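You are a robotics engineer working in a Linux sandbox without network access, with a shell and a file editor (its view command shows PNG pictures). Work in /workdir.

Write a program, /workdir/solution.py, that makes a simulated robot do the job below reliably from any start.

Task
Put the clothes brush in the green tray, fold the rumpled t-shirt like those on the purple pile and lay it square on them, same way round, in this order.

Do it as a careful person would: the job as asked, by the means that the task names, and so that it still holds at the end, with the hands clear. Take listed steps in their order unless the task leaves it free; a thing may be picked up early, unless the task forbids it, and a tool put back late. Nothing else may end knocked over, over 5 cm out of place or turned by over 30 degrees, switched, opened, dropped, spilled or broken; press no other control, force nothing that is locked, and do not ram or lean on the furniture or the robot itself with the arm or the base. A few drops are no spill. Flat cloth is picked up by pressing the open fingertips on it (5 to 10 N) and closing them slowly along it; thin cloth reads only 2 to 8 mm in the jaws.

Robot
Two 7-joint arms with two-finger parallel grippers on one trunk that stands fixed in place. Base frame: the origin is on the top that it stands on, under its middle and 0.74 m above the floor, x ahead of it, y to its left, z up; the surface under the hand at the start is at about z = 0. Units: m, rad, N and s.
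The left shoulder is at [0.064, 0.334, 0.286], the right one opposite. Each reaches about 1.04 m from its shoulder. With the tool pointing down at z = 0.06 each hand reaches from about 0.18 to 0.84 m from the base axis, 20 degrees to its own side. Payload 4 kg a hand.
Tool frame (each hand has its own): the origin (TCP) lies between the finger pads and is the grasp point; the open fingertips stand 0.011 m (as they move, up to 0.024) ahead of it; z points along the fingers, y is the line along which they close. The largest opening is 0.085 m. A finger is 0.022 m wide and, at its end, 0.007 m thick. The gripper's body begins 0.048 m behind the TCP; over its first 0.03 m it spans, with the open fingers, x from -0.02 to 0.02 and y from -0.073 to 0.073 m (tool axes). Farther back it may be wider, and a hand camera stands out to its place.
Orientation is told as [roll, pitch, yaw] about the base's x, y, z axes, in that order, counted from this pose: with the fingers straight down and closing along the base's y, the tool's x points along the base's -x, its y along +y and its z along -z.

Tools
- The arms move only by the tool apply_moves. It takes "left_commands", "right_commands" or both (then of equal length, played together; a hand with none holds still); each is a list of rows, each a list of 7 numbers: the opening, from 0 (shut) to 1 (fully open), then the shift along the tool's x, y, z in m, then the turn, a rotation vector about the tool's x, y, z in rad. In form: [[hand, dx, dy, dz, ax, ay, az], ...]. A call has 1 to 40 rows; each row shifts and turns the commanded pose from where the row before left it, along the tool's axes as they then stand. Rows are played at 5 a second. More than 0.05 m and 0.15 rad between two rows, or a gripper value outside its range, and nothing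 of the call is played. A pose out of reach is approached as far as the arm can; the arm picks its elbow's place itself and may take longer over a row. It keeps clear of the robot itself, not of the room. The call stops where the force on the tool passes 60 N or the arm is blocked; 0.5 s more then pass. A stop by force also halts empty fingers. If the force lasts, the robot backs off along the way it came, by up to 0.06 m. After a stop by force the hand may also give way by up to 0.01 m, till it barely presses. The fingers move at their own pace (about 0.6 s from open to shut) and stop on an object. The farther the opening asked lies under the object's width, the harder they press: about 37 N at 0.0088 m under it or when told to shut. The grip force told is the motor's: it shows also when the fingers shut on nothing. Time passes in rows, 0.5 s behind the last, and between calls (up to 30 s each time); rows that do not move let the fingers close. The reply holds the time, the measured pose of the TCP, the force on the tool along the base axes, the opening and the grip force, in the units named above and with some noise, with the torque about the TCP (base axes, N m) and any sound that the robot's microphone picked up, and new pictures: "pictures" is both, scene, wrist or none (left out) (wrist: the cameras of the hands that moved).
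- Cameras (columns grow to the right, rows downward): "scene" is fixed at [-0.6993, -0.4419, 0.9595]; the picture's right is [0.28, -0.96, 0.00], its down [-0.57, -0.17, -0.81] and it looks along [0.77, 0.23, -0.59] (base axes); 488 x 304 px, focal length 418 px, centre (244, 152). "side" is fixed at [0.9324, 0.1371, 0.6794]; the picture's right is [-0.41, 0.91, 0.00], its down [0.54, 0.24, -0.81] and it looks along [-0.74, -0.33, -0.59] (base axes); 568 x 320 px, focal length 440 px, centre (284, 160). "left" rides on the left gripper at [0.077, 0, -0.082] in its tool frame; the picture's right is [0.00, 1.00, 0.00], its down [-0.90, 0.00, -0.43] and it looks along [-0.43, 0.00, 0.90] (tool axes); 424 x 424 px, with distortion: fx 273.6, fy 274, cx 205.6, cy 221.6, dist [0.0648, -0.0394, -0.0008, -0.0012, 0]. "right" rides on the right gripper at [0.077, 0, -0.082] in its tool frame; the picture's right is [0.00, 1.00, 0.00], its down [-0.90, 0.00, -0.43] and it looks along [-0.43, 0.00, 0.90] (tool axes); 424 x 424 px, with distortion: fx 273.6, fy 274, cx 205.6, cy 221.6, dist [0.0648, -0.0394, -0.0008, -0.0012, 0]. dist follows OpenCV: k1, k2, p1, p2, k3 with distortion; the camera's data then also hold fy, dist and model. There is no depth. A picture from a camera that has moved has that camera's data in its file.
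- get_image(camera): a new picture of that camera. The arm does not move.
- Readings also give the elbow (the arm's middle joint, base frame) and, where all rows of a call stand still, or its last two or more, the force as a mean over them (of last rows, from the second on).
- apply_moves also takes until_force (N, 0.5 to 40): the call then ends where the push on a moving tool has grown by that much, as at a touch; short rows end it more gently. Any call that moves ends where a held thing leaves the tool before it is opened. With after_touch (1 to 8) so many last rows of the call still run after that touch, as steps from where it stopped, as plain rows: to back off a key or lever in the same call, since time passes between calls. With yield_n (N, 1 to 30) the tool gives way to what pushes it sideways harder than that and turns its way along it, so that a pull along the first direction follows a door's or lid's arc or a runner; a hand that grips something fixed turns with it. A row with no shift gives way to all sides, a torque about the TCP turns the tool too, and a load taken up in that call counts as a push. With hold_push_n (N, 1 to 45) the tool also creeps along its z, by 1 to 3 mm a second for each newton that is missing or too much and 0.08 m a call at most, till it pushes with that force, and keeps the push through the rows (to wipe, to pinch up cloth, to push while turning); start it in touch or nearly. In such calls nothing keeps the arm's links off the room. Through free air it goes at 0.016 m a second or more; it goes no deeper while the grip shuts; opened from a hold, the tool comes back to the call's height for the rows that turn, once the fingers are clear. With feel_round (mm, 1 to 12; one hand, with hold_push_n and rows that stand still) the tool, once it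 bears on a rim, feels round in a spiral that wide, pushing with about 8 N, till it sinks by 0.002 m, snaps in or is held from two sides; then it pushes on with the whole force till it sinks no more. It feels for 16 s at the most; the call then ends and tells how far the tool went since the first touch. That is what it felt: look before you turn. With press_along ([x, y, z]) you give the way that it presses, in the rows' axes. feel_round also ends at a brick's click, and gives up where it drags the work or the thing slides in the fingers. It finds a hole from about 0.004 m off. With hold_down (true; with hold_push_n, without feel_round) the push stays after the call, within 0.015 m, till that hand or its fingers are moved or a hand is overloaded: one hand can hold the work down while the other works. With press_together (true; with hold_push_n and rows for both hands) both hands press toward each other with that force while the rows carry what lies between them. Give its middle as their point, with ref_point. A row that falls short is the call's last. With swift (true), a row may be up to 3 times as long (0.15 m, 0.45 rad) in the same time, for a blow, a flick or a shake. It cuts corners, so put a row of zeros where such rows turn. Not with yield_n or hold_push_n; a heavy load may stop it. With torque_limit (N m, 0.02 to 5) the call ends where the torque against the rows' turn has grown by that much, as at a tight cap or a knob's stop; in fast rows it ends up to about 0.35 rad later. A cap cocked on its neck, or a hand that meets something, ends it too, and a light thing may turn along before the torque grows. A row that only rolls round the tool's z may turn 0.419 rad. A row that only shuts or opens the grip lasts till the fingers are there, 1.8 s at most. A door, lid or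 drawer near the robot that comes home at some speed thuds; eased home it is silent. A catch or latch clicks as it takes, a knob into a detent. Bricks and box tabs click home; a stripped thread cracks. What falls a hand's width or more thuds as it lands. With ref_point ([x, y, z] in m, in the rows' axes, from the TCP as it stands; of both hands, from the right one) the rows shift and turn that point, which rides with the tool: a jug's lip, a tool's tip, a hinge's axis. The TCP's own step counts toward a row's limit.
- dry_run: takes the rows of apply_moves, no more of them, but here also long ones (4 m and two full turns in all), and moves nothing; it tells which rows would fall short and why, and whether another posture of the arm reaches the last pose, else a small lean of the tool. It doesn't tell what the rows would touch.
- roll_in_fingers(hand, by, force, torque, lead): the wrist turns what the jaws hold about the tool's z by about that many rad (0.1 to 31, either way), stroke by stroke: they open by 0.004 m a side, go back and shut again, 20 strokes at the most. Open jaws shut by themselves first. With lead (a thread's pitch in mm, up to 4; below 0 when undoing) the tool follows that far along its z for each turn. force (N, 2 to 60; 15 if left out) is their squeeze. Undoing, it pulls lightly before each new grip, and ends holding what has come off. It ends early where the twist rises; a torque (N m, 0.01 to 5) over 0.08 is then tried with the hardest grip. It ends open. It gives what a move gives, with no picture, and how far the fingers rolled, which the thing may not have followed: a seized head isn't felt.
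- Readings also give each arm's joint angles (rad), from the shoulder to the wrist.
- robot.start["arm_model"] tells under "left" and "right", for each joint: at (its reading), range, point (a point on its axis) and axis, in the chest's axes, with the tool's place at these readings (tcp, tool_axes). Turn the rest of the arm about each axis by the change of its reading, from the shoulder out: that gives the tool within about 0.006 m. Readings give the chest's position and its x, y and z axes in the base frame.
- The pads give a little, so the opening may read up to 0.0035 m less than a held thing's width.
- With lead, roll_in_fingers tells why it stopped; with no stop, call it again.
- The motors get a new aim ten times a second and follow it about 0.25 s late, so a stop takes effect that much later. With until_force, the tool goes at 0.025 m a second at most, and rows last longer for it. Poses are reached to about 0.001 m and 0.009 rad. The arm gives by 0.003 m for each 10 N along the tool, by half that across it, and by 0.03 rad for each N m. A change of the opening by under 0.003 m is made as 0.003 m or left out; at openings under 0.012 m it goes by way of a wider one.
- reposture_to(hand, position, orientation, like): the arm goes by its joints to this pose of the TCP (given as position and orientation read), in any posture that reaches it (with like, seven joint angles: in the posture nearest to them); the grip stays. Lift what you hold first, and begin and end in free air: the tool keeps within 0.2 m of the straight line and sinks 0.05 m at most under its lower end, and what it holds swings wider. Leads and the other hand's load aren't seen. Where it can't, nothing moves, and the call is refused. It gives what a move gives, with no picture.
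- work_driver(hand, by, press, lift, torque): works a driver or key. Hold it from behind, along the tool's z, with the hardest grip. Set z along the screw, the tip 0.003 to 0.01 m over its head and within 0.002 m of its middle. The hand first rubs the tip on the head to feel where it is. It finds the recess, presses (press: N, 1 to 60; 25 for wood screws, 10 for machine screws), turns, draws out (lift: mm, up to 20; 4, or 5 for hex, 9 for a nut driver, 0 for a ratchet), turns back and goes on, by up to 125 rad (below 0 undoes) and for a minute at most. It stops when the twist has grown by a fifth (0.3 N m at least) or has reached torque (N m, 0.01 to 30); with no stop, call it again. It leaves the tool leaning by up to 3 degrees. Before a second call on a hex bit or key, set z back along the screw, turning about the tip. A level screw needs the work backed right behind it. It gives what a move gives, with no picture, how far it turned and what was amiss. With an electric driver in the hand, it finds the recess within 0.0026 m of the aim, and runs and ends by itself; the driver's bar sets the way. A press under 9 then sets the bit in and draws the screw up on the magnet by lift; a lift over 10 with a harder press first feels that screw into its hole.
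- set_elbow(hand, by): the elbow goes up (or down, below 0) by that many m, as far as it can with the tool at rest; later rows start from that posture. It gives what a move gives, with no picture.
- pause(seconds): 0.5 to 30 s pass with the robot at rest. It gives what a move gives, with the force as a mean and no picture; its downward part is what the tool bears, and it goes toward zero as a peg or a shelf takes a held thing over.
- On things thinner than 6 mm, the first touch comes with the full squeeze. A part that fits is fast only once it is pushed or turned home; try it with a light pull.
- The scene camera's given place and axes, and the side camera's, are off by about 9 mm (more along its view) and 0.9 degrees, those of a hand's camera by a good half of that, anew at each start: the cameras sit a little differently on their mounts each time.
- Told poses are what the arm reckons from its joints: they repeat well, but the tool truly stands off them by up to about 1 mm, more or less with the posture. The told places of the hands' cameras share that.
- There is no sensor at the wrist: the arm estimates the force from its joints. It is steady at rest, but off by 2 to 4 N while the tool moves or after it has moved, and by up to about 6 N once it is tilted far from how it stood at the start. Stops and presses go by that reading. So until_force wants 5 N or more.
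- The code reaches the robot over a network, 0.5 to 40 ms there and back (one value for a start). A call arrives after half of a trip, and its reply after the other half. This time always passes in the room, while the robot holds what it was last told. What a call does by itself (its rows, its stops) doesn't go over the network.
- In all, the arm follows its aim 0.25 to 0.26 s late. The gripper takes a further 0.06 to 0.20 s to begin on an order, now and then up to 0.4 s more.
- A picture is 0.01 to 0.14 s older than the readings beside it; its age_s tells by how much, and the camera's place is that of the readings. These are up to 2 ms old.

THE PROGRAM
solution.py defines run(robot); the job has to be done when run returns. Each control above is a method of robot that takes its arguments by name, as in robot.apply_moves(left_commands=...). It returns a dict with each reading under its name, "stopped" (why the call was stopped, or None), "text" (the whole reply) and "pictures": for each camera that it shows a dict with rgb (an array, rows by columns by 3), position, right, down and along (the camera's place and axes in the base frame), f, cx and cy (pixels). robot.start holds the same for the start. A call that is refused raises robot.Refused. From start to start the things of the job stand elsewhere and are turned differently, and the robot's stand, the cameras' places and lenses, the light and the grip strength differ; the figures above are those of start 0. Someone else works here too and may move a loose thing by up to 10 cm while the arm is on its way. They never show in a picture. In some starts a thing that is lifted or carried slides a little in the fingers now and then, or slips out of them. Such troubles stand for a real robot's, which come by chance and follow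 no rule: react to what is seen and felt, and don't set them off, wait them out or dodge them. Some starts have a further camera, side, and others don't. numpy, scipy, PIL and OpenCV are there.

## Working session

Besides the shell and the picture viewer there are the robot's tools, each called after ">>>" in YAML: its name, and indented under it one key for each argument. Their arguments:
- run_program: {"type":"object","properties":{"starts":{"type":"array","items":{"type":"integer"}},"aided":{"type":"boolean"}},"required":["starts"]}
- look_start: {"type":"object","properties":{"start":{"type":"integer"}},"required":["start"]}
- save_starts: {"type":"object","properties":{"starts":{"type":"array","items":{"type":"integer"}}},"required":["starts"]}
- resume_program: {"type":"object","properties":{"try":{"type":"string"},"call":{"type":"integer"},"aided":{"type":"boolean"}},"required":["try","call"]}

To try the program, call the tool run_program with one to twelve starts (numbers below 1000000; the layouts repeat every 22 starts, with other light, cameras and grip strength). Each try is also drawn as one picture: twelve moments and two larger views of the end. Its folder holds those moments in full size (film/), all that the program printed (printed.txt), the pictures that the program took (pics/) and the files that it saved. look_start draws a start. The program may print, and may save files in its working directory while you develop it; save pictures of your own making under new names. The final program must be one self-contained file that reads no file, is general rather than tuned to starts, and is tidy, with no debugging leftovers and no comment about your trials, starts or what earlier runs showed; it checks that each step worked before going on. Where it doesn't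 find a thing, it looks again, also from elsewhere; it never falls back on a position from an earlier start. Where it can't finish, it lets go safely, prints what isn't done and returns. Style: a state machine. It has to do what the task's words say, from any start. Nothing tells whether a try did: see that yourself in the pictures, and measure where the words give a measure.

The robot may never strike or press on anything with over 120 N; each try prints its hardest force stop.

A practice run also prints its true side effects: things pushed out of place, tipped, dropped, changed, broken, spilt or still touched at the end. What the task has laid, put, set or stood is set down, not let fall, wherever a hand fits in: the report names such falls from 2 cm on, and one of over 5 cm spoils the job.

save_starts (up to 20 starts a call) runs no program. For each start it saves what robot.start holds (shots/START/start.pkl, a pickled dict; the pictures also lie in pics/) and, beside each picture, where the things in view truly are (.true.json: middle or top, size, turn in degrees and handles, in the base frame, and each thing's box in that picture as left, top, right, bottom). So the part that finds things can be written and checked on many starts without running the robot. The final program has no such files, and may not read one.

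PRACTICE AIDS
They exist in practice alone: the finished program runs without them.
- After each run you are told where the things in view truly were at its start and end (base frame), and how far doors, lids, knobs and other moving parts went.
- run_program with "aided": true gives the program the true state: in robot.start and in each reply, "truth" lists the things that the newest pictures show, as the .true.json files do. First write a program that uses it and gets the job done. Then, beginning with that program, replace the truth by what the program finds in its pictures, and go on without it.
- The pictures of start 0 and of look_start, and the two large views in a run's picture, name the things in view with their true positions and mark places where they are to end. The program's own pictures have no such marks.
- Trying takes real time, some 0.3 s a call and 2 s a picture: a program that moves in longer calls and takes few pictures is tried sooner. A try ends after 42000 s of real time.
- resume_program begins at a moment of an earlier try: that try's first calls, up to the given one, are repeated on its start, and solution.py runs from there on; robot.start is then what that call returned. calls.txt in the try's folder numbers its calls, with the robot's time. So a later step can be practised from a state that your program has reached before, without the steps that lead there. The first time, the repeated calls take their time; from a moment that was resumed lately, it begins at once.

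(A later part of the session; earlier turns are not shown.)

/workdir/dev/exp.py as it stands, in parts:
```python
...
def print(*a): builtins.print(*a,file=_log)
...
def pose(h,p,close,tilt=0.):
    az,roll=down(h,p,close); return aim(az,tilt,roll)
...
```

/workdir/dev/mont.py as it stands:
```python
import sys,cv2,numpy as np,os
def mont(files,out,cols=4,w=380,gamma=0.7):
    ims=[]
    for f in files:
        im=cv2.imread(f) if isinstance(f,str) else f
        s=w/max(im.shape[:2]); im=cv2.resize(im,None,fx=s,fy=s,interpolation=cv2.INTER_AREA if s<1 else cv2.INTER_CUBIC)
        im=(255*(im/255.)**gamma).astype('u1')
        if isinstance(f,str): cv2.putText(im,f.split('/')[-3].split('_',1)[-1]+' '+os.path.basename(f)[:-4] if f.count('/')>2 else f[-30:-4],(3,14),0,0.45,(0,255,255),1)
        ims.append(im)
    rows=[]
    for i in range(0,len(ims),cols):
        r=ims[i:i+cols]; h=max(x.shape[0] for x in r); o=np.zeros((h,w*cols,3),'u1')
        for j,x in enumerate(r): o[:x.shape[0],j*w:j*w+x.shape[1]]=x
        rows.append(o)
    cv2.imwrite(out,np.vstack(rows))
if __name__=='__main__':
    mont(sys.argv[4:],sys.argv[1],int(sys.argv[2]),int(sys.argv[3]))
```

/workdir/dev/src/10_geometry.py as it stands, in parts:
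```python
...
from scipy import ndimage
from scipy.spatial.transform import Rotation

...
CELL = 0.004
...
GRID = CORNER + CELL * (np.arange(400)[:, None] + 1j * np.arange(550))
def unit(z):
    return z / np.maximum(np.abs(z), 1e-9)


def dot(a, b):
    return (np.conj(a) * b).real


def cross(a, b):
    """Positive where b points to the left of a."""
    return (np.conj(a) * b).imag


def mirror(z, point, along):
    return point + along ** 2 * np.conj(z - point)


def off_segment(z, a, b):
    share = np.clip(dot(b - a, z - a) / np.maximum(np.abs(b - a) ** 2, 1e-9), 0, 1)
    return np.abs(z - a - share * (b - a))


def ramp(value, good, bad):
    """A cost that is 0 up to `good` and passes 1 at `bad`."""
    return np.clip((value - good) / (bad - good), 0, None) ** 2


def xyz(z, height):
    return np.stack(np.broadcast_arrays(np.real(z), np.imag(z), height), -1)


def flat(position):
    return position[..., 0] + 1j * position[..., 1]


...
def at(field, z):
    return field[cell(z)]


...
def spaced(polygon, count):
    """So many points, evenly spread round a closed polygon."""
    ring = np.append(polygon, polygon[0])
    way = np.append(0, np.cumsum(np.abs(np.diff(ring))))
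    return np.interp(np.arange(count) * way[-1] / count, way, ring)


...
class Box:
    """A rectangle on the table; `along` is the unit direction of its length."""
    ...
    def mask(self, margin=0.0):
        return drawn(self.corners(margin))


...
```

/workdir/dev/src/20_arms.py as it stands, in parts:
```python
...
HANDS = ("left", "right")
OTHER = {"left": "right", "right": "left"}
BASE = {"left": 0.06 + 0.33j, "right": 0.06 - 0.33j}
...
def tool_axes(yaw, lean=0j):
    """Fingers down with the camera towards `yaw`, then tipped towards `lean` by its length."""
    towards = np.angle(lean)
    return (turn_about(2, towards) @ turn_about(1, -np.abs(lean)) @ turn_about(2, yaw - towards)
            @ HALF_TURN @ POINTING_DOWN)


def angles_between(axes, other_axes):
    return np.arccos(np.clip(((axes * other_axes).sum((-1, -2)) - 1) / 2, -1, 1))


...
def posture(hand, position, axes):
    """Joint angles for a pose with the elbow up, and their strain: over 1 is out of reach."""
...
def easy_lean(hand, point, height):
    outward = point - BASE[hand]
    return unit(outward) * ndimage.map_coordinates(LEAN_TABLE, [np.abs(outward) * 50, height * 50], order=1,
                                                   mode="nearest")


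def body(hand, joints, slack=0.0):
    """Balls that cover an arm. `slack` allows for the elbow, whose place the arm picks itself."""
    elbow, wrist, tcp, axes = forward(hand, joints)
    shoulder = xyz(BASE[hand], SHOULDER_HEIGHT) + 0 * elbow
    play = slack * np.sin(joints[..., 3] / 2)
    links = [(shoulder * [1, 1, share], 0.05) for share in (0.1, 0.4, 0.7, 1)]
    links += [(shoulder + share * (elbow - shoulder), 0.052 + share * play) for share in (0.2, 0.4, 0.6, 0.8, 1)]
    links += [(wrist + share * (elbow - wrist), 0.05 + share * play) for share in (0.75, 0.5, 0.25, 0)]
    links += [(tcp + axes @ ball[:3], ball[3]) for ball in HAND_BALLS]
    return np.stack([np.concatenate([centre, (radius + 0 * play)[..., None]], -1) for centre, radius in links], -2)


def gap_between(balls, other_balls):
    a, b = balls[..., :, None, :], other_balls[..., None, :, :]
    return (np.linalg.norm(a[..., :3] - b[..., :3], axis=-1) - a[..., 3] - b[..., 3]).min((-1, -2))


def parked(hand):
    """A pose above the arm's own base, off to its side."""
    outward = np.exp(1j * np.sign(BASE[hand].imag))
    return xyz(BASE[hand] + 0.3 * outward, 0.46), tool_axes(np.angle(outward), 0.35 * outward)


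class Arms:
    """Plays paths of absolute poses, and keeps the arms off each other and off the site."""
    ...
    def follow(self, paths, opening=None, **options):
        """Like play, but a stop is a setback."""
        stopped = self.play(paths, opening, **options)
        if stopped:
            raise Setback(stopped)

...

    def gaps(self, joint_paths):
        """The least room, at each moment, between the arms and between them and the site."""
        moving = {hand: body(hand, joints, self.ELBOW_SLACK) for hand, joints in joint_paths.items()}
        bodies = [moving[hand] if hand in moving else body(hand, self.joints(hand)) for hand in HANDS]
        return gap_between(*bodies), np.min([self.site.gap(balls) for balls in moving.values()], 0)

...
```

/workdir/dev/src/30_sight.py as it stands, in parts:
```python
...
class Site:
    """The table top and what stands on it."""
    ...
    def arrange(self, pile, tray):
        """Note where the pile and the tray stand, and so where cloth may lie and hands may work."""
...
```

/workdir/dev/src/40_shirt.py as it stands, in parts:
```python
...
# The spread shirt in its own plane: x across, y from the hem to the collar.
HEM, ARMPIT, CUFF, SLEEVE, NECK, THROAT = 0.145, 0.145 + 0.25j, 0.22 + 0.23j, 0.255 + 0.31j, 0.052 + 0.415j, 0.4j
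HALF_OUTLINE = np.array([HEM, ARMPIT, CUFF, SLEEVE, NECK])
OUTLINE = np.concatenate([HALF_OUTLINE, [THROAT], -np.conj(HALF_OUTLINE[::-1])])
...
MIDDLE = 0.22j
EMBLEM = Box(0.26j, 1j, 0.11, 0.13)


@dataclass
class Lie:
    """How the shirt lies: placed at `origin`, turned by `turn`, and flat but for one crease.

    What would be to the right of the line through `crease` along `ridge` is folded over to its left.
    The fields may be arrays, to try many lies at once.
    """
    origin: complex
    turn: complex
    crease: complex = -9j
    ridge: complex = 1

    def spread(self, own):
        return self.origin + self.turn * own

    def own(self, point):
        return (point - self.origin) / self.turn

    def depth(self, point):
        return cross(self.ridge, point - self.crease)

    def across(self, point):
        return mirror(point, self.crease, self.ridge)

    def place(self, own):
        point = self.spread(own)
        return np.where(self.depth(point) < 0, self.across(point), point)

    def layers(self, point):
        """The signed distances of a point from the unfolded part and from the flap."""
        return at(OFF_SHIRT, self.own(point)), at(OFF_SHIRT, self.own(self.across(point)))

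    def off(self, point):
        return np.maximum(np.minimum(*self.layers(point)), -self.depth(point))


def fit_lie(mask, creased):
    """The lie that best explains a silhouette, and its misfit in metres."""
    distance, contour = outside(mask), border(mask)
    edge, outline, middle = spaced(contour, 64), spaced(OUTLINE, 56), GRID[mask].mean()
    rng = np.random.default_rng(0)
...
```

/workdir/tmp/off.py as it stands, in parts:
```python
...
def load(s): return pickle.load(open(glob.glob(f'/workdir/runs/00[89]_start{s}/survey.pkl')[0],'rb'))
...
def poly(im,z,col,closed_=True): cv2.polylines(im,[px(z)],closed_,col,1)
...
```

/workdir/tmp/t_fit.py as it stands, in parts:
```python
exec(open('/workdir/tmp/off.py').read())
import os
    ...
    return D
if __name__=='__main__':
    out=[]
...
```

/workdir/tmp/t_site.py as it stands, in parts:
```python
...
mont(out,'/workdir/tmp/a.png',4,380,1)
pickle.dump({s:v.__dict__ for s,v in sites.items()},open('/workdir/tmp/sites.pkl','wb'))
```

View /workdir/tmp/a.png

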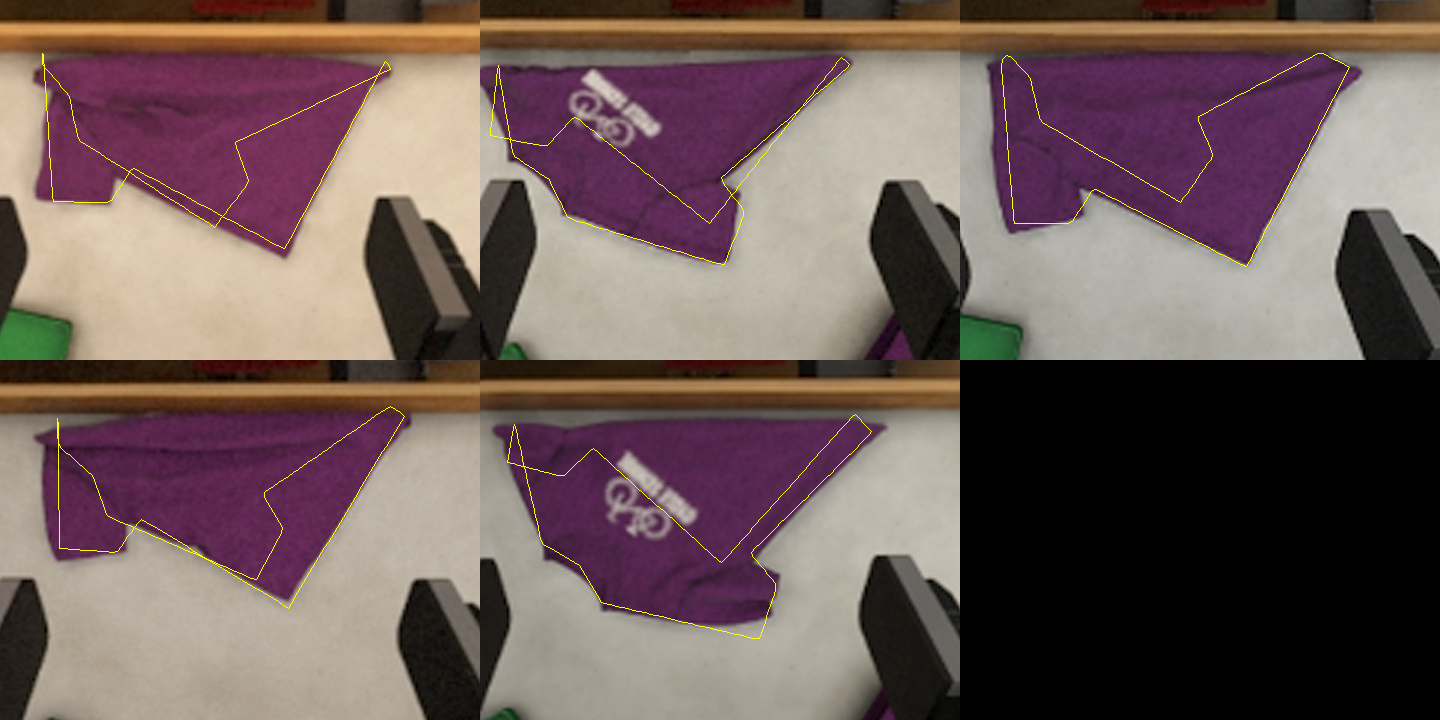

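```bash
cd /workdir && python3 - <<'E'
p='dev/src/40_shirt.py'; s=open(p).read()
s=s.replace("0.145, 0.145 + 0.25j, 0.22 + 0.23j, 0.255 + 0.31j, 0.052 + 0.415j, 0.4j","0.152, 0.152 + 0.24j, 0.195 + 0.227j, 0.245 + 0.305j, 0.052 + 0.42j, 0.403j")
s=s.replace("EMBLEM = Box(0.26j, 1j, 0.11, 0.13)","""EMBLEM = Box(0.285j, 1j, 0.08, 0.125)
# Where the shirt is taken hold of: a point of its outline, and the way in from there.
HOLDS = {"hem": (HEM, unit(-1 + 1j)), "sleeve": (SLEEVE, unit(-1 - 0.22j)),
         "shoulder": (0.13 + 0.3735j, unit(-0.51 - 0.86j))}
INSET = 0.02


def sided(own, side):
    return own if side > 0 else -np.conj(own)


def hold_point(name, side):
    point, inward = HOLDS[name]
    return sided(point + INSET * inward, side)""")
s+='''@dataclass
class Grip:
    """A place to pinch, the best direction for the jaws to close in, and how much that matters."""
    point: complex
    closing: complex
    fussy: float = 1.0


class Cloth:
    """The shirt as last seen."""

    def __init__(self, mask, emblem):
        self.mask, self.emblem, self.points = mask, emblem, GRID[mask]
        self.middle = self.points.mean()

    def extreme(self, points, outward):
        reach = dot(outward, points)
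        return points[reach > reach.max() - 0.005].mean() + 0.003 * outward

    def tip_grip(self, tip, inset):
        inward = unit(self.points[np.abs(self.points - tip) < 0.05].mean() - tip)
        return Grip(tip + inset * inward, 1j * inward, 0.6)

    def tips(self):
        """The corners that stick out."""
        found = []
        for outward in np.exp(1j * np.arange(0, 2 * np.pi, 0.13)):
            tip = self.extreme(self.points, outward)
            bulk = np.mean(at(self.mask, tip + 0.04 * np.exp(1j * np.arange(0, 2 * np.pi, 0.1))))
            found.append((bulk, tip))
        tips = []
        for bulk, tip in sorted(found, key=lambda entry: entry[0]):
            if (bulk < 0.42 or len(tips) < 2) and at(self.mask, self.tip_grip(tip, 0.012).point) \\
                    and all(abs(tip - other) > 0.05 for other in tips):
                tips.append(tip)
        return tips

    def hold_grip(self, lie, name, side):
        """The grip on a named part, or None if the part is missing or shares its place with another."""
        own, inward = (sided(value, side) for value in HOLDS[name])
        point, inner = complex(lie.place(own)), complex(lie.place(own + 0.01 * inward))
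        near = self.points[np.abs(self.points - point) < 0.05]
        if len(near) < 30:
            return None
        if lie.depth(point) < 0.05:
            tip = self.extreme(near, lie.ridge * np.sign(dot(lie.ridge, point - self.middle)))
            return self.tip_grip(tip, INSET) if abs(tip - point) < 0.042 and name != "shoulder" else None
        if max(lie.layers(point + INSET * unit(inner - point))) < 0.02:
            return None
        outward = unit(point - inner)
        if name == "shoulder":
            near = near[np.abs(cross(outward, near - point)) < 0.012]
        tip = self.extreme(near, outward) if len(near) else np.inf
        if abs(tip - point) > 0.035:
            return None
        return Grip(tip - INSET * outward, outward if name == "shoulder" else 1j * outward)

    def face(self, lie):
        """1 if the unfolded part lies with its print up, -1 if down, 0 if that can't be told."""
        printed = GRID[self.emblem]
        near_emblem = EMBLEM.mask(0.025)
        up, down = (at(near_emblem, lie.own(points)).sum() * CELL ** 2 for points in (printed, lie.across(printed)))
        if max(up, down) > 4e-4:
            return 1 if up > down else -1
        own = GRID[EMBLEM.mask()]
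        bare = np.maximum(*lie.layers(lie.place(own))) > 0.015
        if bare.mean() < 0.3:
            return 0
        return -1 if np.median(lie.depth(lie.spread(own[bare]))) > 0 else 1


'''
open(p,'w').write(s)

p='dev/src/20_arms.py'; s=open(p).read()
s=s.replace('''def body(hand, joints, slack=0.0):''','''def track_poses(hand, track, yaw, lean):
    """Poses along a track (rows of x, y, z, turn) that begins with this yaw and lean."""
    way = np.append(0, np.cumsum(np.linalg.norm(np.diff(track[:, :3], axis=0), axis=1)))
    kept = np.clip(1 - way / 0.1, 0, 1)
    lean = kept * lean + (1 - kept) * easy_lean(hand, flat(track), track[:, 2])
    return track[:, :3], tool_axes(yaw + track[:, 3] - track[0, 3], lean)


def through(keys, steps=6):
    """Rows that run evenly from each key row to the next."""
    keys = np.array(keys, float)
    return np.vstack([keys[:1]] + [np.linspace(a, b, steps + 1)[1:] for a, b in zip(keys[:-1], keys[1:])])


def body(hand, joints, slack=0.0):''')
s=s.replace('''    def gaps(self, joint_paths):''','''    def trace(self, tracks, step, opening=None, **options):
        """Run along {hand: track} from where the hands are, by at most `step` a row."""
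        swift = step > 0.045
        poses, effort = {}, 1e-6
        for hand, track in tracks.items():
            position, axes = self.pose[hand]
            lean = unit(flat(axes[:, 2])) * np.arccos(np.clip(-axes[2, 2], -1, 1))
            upright = tool_axes(0.0, lean).T @ axes
            track = np.vstack([np.append(position, track[0, 3]), track[1:]])
            positions, axes = poses[hand] = track_poses(hand, track, np.arctan2(upright[0, 1], upright[0, 0]), lean)
            effort = np.maximum(effort, np.maximum(np.linalg.norm(np.diff(positions, axis=0), axis=1) / step,
                                                   angles_between(axes[1:], axes[:-1]) / (0.25 if swift else 0.135)))
        effort = np.append(0, np.cumsum(effort))
        moments = np.linspace(0, effort[-1], int(np.ceil(effort[-1])) + 1)[1:]
        self.follow({hand: (np.stack([np.interp(moments, effort, column) for column in positions.T], -1),
                            Slerp(effort, Rotation.from_matrix(axes))(moments).as_matrix())
                     for hand, (positions, axes) in poses.items()}, opening, swift=swift, **options)

    def rise(self, hands, height=0.2):
        """Take the hands straight up to this height."""
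        low = [hand for hand in hands if self.pose[hand][0][2] < height - 0.01]
        if low:
            self.trace({hand: through([[*self.pose[hand][0], 0], [*self.pose[hand][0][:2], height, 0]])
                        for hand in low}, 0.07)

    def gaps(self, joint_paths):''')
open(p,'w').write(s)
p='dev/src/10_geometry.py'; s=open(p).read()
s=s.replace("import Rotation","import Rotation, Slerp"); open(p,'w').write(s)
E
cat > dev/src/50_plans.py <<'E'
# ----------------------------------------------------------------------------- planning

PINCH_HEIGHT = 0.023  # of the TCP, with the fingertips on flat cloth
LAY_HEIGHT = 0.032
HOVER = 0.11
DRAG = 0.07  # cloth that is laid down is pulled this much farther, to smooth it
HALF_WIDTH = 0.088  # the side folds run this far from the shirt's middle line
UNFIT = 50.0


@dataclass
class Plan:
    """For each hand, the yaw and lean of its pinch and the track that it then follows."""
    cost: float = UNFIT
    wrists: dict = None
    tracks: dict = None


def cheapest(plans):
    return min([Plan(), *plans], key=lambda plan: plan.cost)


def wrist_options(site, hand, grip, track, count):
    """The best ways for one hand to make a pinch and follow a track: costs, yaws, leans and bodies."""
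    yaw, tilt = (values.ravel() for values in np.meshgrid(
        np.angle(grip.closing) + np.arange(24) * np.pi / 12, np.arange(-4, 5) * 0.15))
    lean = tilt * np.exp(1j * yaw)
    cost = grip.fussy * np.cos(yaw - np.angle(grip.closing)) ** 2 + 2.5 * tilt ** 2 + 0.2 * np.abs(tilt)
    joints, strain = posture(hand, track[0, :3] + [[0, 0, 0], [0, 0, HOVER]], tool_axes(yaw, lean)[:, None])
    cost += 0.7 * strain.max(1) + UNFIT * (strain.max(1) > 1.2)
    cost += ramp(site.gap(body(hand, joints)).min(1), 0.025, 0.006)
    best = np.argsort(cost)[:30]
    cost, yaw, lean = cost[best], yaw[best], lean[best]
    joints, strain = posture(hand, *track_poses(hand, track, yaw[:, None], lean[:, None]))
    balls = body(hand, joints, Arms.ELBOW_SLACK)
    gap = site.gap(balls).min(1)
    cost += 0.5 * strain.max(1) + ramp(gap, 0.02, 0.003)
    cost += UNFIT * ((strain.max(1) > 1.3) | (gap < 0) | (np.abs(np.diff(joints, axis=1)).max((1, 2)) > 1.5))
    best = np.argsort(cost)[:count]
    return cost[best], yaw[best], lean[best], balls[best]


def make_plan(site, grips, tracks, cost=0.0):
    """Choose the wrists for {hand: grip} and {hand: track}, so that the arms keep clear of everything."""
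    options = {hand: wrist_options(site, hand, grips[hand], tracks[hand], 5) for hand in grips}
    for hand in set(HANDS) - set(grips):
        options[hand] = np.zeros(1), None, None, body(hand, posture(hand, *parked(hand))[0], Arms.ELBOW_SLACK)[None, None]
    left, right = options["left"], options["right"]
    if left[0][0] + right[0][0] >= UNFIT:
        return Plan()
    gap = gap_between(left[3][:, None], right[3][None]).min(-1)
    costs = left[0][:, None] + right[0] + ramp(gap, 0.05, 0.01) + UNFIT * (gap < 0)
    picks = dict(zip(HANDS, np.unravel_index(costs.argmin(), costs.shape)))
    wrists = {hand: (options[hand][1][picks[hand]], options[hand][2][picks[hand]]) for hand in grips}
    return Plan(cost + costs.min(), wrists, tracks)


def crowding(left, right):
    """The cost of the arms' nearness, with the hands above these points."""
    apart = np.minimum(off_segment(left, BASE["right"], right), off_segment(right, BASE["left"], left))
    crossed = ((cross(left - BASE["left"], BASE["right"] - BASE["left"])
                * cross(left - BASE["left"], right - BASE["left"]) < 0)
               & (cross(right - BASE["right"], BASE["left"] - BASE["right"])
                  * cross(right - BASE["right"], left - BASE["right"]) < 0))
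    return ramp(apart, 0.22, 0.135) + 9 * crossed


def two_hands(site, *stops):
    """The cost of two hands working at these pairs of points in turn, whichever way round."""
    def way_round(pairs):
        return np.max([at(site.ease["left"], left) + at(site.ease["right"], right) + crowding(left, right)
                       for left, right in pairs], 0)
    return np.minimum(way_round(stops), way_round([pair[::-1] for pair in stops]))


def one_hand(site, *stops):
    """The cost of either hand working at these points in turn."""
    return np.min([np.max([at(site.ease[hand], point) for point in stops], 0) for hand in HANDS], 0)


def aloft(hand, point):
    reach = np.abs(point - BASE[hand])
    return (ramp(reach, 0.78, 0.93) + ramp(reach, 0.24, 0.13) + ramp(off_segment(0, BASE[hand], point), 0.2, 0.12)
            + ramp(off_segment(BASE[OTHER[hand]], BASE[hand], point), 0.26, 0.16))


def lay_tracks(grips, middle, span, top, end, back, line):
    """Lift the cloth until it hangs, carry it over, and pull it down along the table to `end`."""
    points = [grips[hand].point for hand in HANDS if hand in grips]
    centre, first_line = np.mean(points), points[0] - points[-1]
    start, finish = np.angle(first_line / 1j), np.angle(line / 1j)
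    keys = [(centre, PINCH_HEIGHT, start, abs(first_line)), ((centre + middle) / 2, top, start, span),
            (end + back * (top - LAY_HEIGHT + DRAG), top, finish, span),
            (end + back * DRAG, LAY_HEIGHT + 0.012, finish, span), (end, LAY_HEIGHT, finish, span)]
    x, y, height, angle, width = through([(point.real, point.imag, *rest) for point, *rest in keys]).T
    tracks = {}
    for hand in grips:
        point = x + 1j * y + np.sign(BASE[hand].imag) * 0.5j * width * np.exp(1j * angle)
        turn = angle if len(grips) == 2 else np.unwrap(np.angle(point - BASE[hand]))
        tracks[hand] = np.column_stack([xyz(point, height), turn])
    return tracks


def plan_lay(site, grips, middle, span, shape, outlook, sides=(1, -1), tries=6):
    """Plan where to lay cloth that hangs from these grips.

    `shape` has points of the laid cloth: x from the right hand to the left one, y behind them.
    `outlook(place, side)` is the cost of the work to come, if `place` takes such points to the table;
    `side` is 1 where that leaves them unmirrored.
    """
    top = shape.imag.max() + 0.07
    end, back, side = (values.ravel() for values in np.meshgrid(
        GRID[::4, ::4][site.room[::4, ::4] > 0.02], np.exp(1j * np.arange(40) * np.pi / 20), sides))
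    line = back / (1j * side)
    ends = {hand: end + np.sign(BASE[hand].imag) * line * span / 2 for hand in grips}
    cost = 0.6 * sum(at(site.ease[hand], ends[hand]) for hand in grips)
    keep = cost < 3
    ends, (end, back, side, line, cost) = {hand: ends[hand][keep] for hand in ends}, (
        values[keep] for values in (end, back, side, line, cost))
    highs = {hand: ends[hand] + back * (top - LAY_HEIGHT + DRAG) for hand in grips}
    cost += 0.6 * sum(aloft(hand, highs[hand]) for hand in grips)
    if len(grips) == 2:
        cost += 0.6 * (crowding(ends["left"], ends["right"]) + crowding(highs["left"], highs["right"]))
    keep = cost < 4
    end, back, side, line, cost = (values[keep] for values in (end, back, side, line, cost))

    def place(points):
        return end + np.multiply.outer(np.real(points), line) + np.multiply.outer(np.imag(points), back)

    for shift, weight in ((0, 1.0), (1j * (DRAG - 0.02), 0.4)):
        cramped = np.minimum(ramp(at(site.room, place(shape + shift)), 0.035, 0.0), 12)
        cost += weight * (0.5 * cramped.max(0) + 3 * cramped.mean(0))
    keep = np.argsort(cost)[:5000]
    end, back, side, line, cost = (values[keep] for values in (end, back, side, line, cost))
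    cost += outlook(place, side)
    plans = []
    while len(plans) < tries and len(cost) and cost.min() < cheapest(plans).cost:
        k = cost.argmin()
        plans.append(make_plan(site, grips, lay_tracks(grips, middle, span, top, end[k], back[k], line[k]), cost[k]))
        cost[(np.abs(end - end[k]) < 0.05) & (np.abs(back - back[k]) < 0.3) & (side == side[k])] = np.inf
    return cheapest(plans)


def assignments(site, first, second):
    """The ways for the two hands to share two grips, as the index of the left hand's grip."""
    return [k for k, (left, right) in enumerate(((first, second), (second, first)))
            if at(site.ease["left"], left.point) + at(site.ease["right"], right.point)
            + crowding(left.point, right.point) < 6]


def plan_draw_out(site, cloth, grip):
    """Lift the shirt by one point and lay it out as a strip."""
    def outlook(place, side):
        return np.mean([two_hands(site, (place(0.02j), place(1j * length))) for length in (0.42, 0.5)], 0)

    strip = spaced(np.array([0, 0.08 + 0.2j, 0.06 + 0.38j, 0.52j, -0.06 + 0.38j, -0.08 + 0.2j]), 24)
    return cheapest(plan_lay(site, {hand: grip}, cloth.middle, 0.0, strip, outlook, sides=(1,))
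                    for hand in HANDS if at(site.ease[hand], grip.point) < 6)


def plan_open_strip(site, cloth, ends):
    """Lift a strip by both ends, so that it unrolls, and lay it out."""
    def outlook(place, side):
        return np.mean([np.minimum(two_hands(site, (place(0.24 * way), place(0.07 * way + 0.27j))),
                                   1 + two_hands(site, (place(-0.24 * way), place(0.07 * way + 0.27j))))
                        for way in (1, -1)], 0)

    sail = spaced(np.array([0.25, 0.2 + 0.18j, 0.08 + 0.3j, -0.08 + 0.3j, -0.2 + 0.18j, -0.25]), 30)
    span = abs(ends[0].point - ends[1].point)
    return cheapest(plan_lay(site, {"left": ends[k], "right": ends[1 - k]}, cloth.middle, span,
                             np.append(sail, 0.55 * sail + 0.05j), outlook)
                    for k in assignments(site, *ends))


# Pairs of holds that spread the shirt, and the cost of how well they do.
SPREADING = [(("hem", 1), ("hem", -1), 0.0), (("shoulder", 1), ("shoulder", -1), 0.6),
             (("hem", 1), ("sleeve", 1), 0.8), (("hem", -1), ("sleeve", -1), 0.8),
             (("sleeve", 1), ("sleeve", -1), 1.0)]


def side_fold_stops(side):
    """Where, on the spread shirt, the hands take one side and where they put it."""
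    taken = np.array([hold_point("hem", side), hold_point("sleeve", side)])
    return taken, mirror(taken, side * HALF_WIDTH, 1j)


def folding_cost(site, spread):
    """The cost of folding a shirt whose own points `spread` takes to the table."""
    sides = sum(two_hands(site, *(tuple(spread(points)) for points in side_fold_stops(side))) for side in (1, -1))
    return sides + one_hand(site, spread(0.02j), spread(0.38j)) + one_hand(site, spread(0.22j))


def plan_spread(site, cloth, lie, first, second, face):
    """Lift the shirt by two named parts and lay it out, if possible face down and handy for folding."""
    grips = [cloth.hold_grip(lie, *hold) for hold in (first, second)]
    plans = []
    for k in assignments(site, *grips) if all(grips) else []:
        left, right = (hold_point(*hold) for hold in ((first, second), (second, first))[k])
        own_side = np.sign(cross(left - right, MIDDLE - right))

        def hanging(own):
            point = (own - (left + right) / 2) / unit(left - right)
            return point.real + 1j * np.abs(point.imag)

        def outlook(place, side):
            def spread(own):
                return place(hanging(own))
            again = np.min([extra + two_hands(site, (spread(hold_point(*a)), spread(hold_point(*b))))
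                            for a, b, extra in SPREADING], 0)
            if first[0] == second[0] == "sleeve":
                return 3 + again
            face_down = (1 - face * side * own_side) / 2
            return face_down * folding_cost(site, spread) + (1 - face_down) * 4 + (1 - 0.7 * face_down) * again

        outline = spaced(OUTLINE, 36)
        shape = hanging(np.concatenate([OUTLINE, outline, MIDDLE + 0.55 * (outline[::2] - MIDDLE)]))
        plans.append(plan_lay(site, {"left": grips[k], "right": grips[1 - k]}, cloth.middle, abs(left - right),
                              shape, outlook))
    return cheapest(plans)


def fold_track(start, finish, rise, end_height):
    """An arch from one point of the table to another."""
    angle = np.linspace(0, np.pi, 13)
    share = (1 - np.cos(angle)) / 2
    height = PINCH_HEIGHT + share * (end_height - PINCH_HEIGHT) + rise * np.sin(angle)
    return np.column_stack([xyz(start + share * (finish - start), height), 0 * angle])


def plan_fold(site, grips, targets, end_height):
    """Turn one or two grips over to their targets."""
    tracks = [fold_track(grip.point, target, min(0.35 * abs(target - grip.point), 0.08), end_height)
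              for grip, target in zip(grips, targets)]
    ways = [HANDS, HANDS[::-1]] if len(grips) == 2 else [[hand] for hand in HANDS]
    return cheapest(make_plan(site, dict(zip(hands, grips)), dict(zip(hands, tracks))) for hands in ways)


E
cat > tmp/t_plan.py <<'E'
exec(open('/workdir/tmp/off.py').read())
S=pickle.load(open('/workdir/tmp/sites.pkl','rb'))
def getsite(s): x=Site(); x.__dict__.update(S[s]); x.arrange(x.pile,x.tray); return x
if __name__=='__main__':
  _mp=make_plan; out=[]
  # lay only: start the plan from the lay's own top, so the pick-up plays no part
  _lt=lay_tracks
  def lay_tracks(grips,middle,span,top,end,back,line):
    g={h:Grip(end+np.sign(BASE[h].imag)*line*span/2,1) for h in grips}; return _lt(g,end+back*0.2,span,top,end,back,line)
  for s in range(22):
    site=getsite(s); txt=''; im=np.zeros(GRID.shape+(3,),'u1'); im[site.room>0]=90; t0=time.time()
    for (a,b,_),col in zip(SPREADING[:3],((0,255,255),(255,255,0),(255,0,255))):
        left,right=hold_point(*a),hold_point(*b); best=[]
        for flip in((1,) if a[0]==b[0] else (1,-1)):
          if flip<0: left,right=right,left
          def hanging(own): p=(own-(left+right)/2)/unit(left-right); return p.real+1j*np.abs(p.imag)
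          o=spaced(OUTLINE,36); shape=hanging(np.concatenate([OUTLINE,o,MIDDLE+0.55*(o[::2]-MIDDLE)]))
          for side in(1,-1):
            pl=plan_lay(site,{h:Grip(0j,1,0) for h in HANDS},0,abs(left-right),shape,lambda place,sd:folding_cost(site,lambda own:place(hanging(own))),sides=(side,))
            txt+=' %5.1f'%pl.cost
            if pl.cost<50:
                L,R=(flat(pl.tracks[h][-1]) for h in HANDS); E=unit(L-R); w=hanging(OUTLINE); best.append((pl.cost,(L+R)/2+w.real*E+w.imag*E*1j*side,L,R))
        txt+=' |'
        if best: c,z,L,R=min(best,key=lambda b:b[0]); poly(im,z,col); poly(im,np.array([BASE['left'],L]),col); poly(im,np.array([BASE['right'],R]),col)
    print('%2d'%s,txt,'%.1fs'%(time.time()-t0)); im=up(im[90:340,80:470]); cv2.putText(im,str(s),(5,20),0,0.7,(255,255,255),2); out.append(im)
  mont(out,'/workdir/tmp/a.png',6,260,1)
E
python3 tmp/t_plan.py
```

```text
 0    2.8   1.2 |   2.4   0.4 |   1.5   1.5   2.6   1.2 | 0.9s
 1   50.0   3.9 |   6.0   4.9 |   9.4   4.7  50.0   3.9 | 1.2s
 2   50.0   5.7 |   4.9   5.7 |  50.0   6.0  50.0   5.3 | 1.0s
 3   50.0  50.0 |  50.0  50.0 |  50.0  50.0  50.0  50.0 | 1.2s
 4    5.7   2.0 |   2.1   1.2 |   3.2   3.0   1.3   1.7 | 0.7s
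 5   12.2   3.8 |   5.4   4.6 |   5.0   4.8   8.9   7.7 | 0.9s
 6   50.0   8.7 |   8.6   9.2 |  50.0  50.0  11.9   7.0 | 1.1s
 7   50.0   5.4 |   6.1   5.1 |  50.0   3.2   7.4   4.7 | 1.0s
 8    9.4   3.6 |   3.8   2.6 |   6.9   3.0   9.9   4.9 | 0.8s
 9   10.7   4.3 |   3.8   3.1 |  50.0   7.0   5.2   3.9 | 0.8s
10    5.0   2.8 |   5.3   2.4 |   4.7   3.0   6.5   2.9 | 0.9s
11   50.0   5.4 |  50.0   5.6 |  50.0   3.3  50.0   4.2 | 0.9s
12   50.0   7.5 |   8.1   7.8 |  50.0  50.0  50.0   6.3 | 1.1s
13   50.0   3.9 |   4.3   3.4 |  50.0   1.0  50.0   3.0 | 1.0s
14   12.4   3.6 |   4.3   5.3 |   8.0   2.9  50.0   7.0 | 0.8s
15    5.2   1.8 |   1.7   1.1 |   2.3   2.5   1.2   1.5 | 1.0s
16    2.7   0.9 |   2.0   0.8 |   1.3   1.0   2.7   0.7 | 0.8s
17    8.3   3.9 |   2.4   2.2 |   5.0   2.9  50.0   3.6 | 0.7s
18    3.9   0.7 |   2.2   0.7 |   1.6   0.9   3.7   1.3 | 0.6s
19   50.0   3.8 |  50.0   5.2 |   6.5   3.6  50.0   3.6 | 1.1s
20    6.3   1.7 |   4.1   1.3 |   2.6   1.9   4.7   2.0 | 0.8s
21    7.0   4.4 |   3.6   3.5 |   6.0   5.0   7.5   4.8 | 1.0s
```

View /workdir/tmp/a.png

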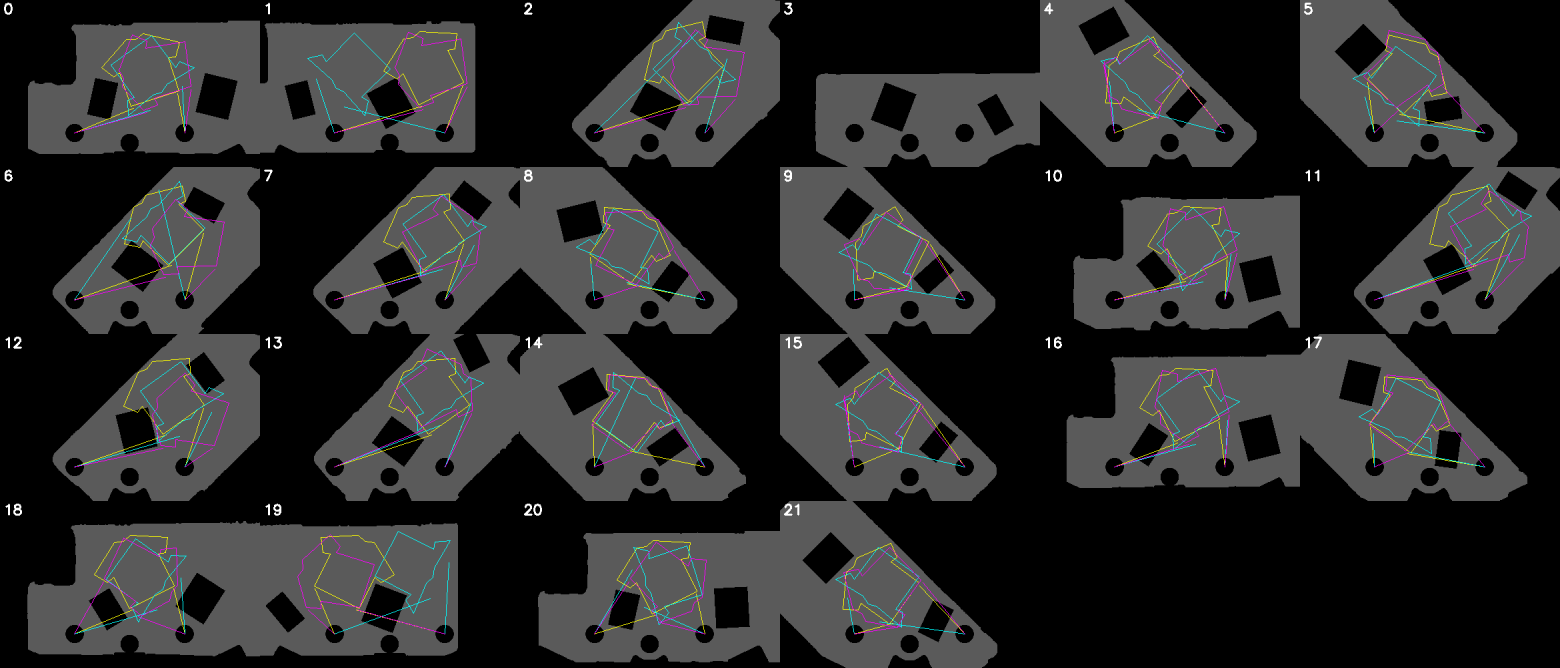

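```bash
cd /workdir && wc -l dev/src/*
```

```text
  162 dev/src/10_geometry.py
  274 dev/src/20_arms.py
  270 dev/src/30_sight.py
  162 dev/src/40_shirt.py
  237 dev/src/50_plans.py
 1105 total
```

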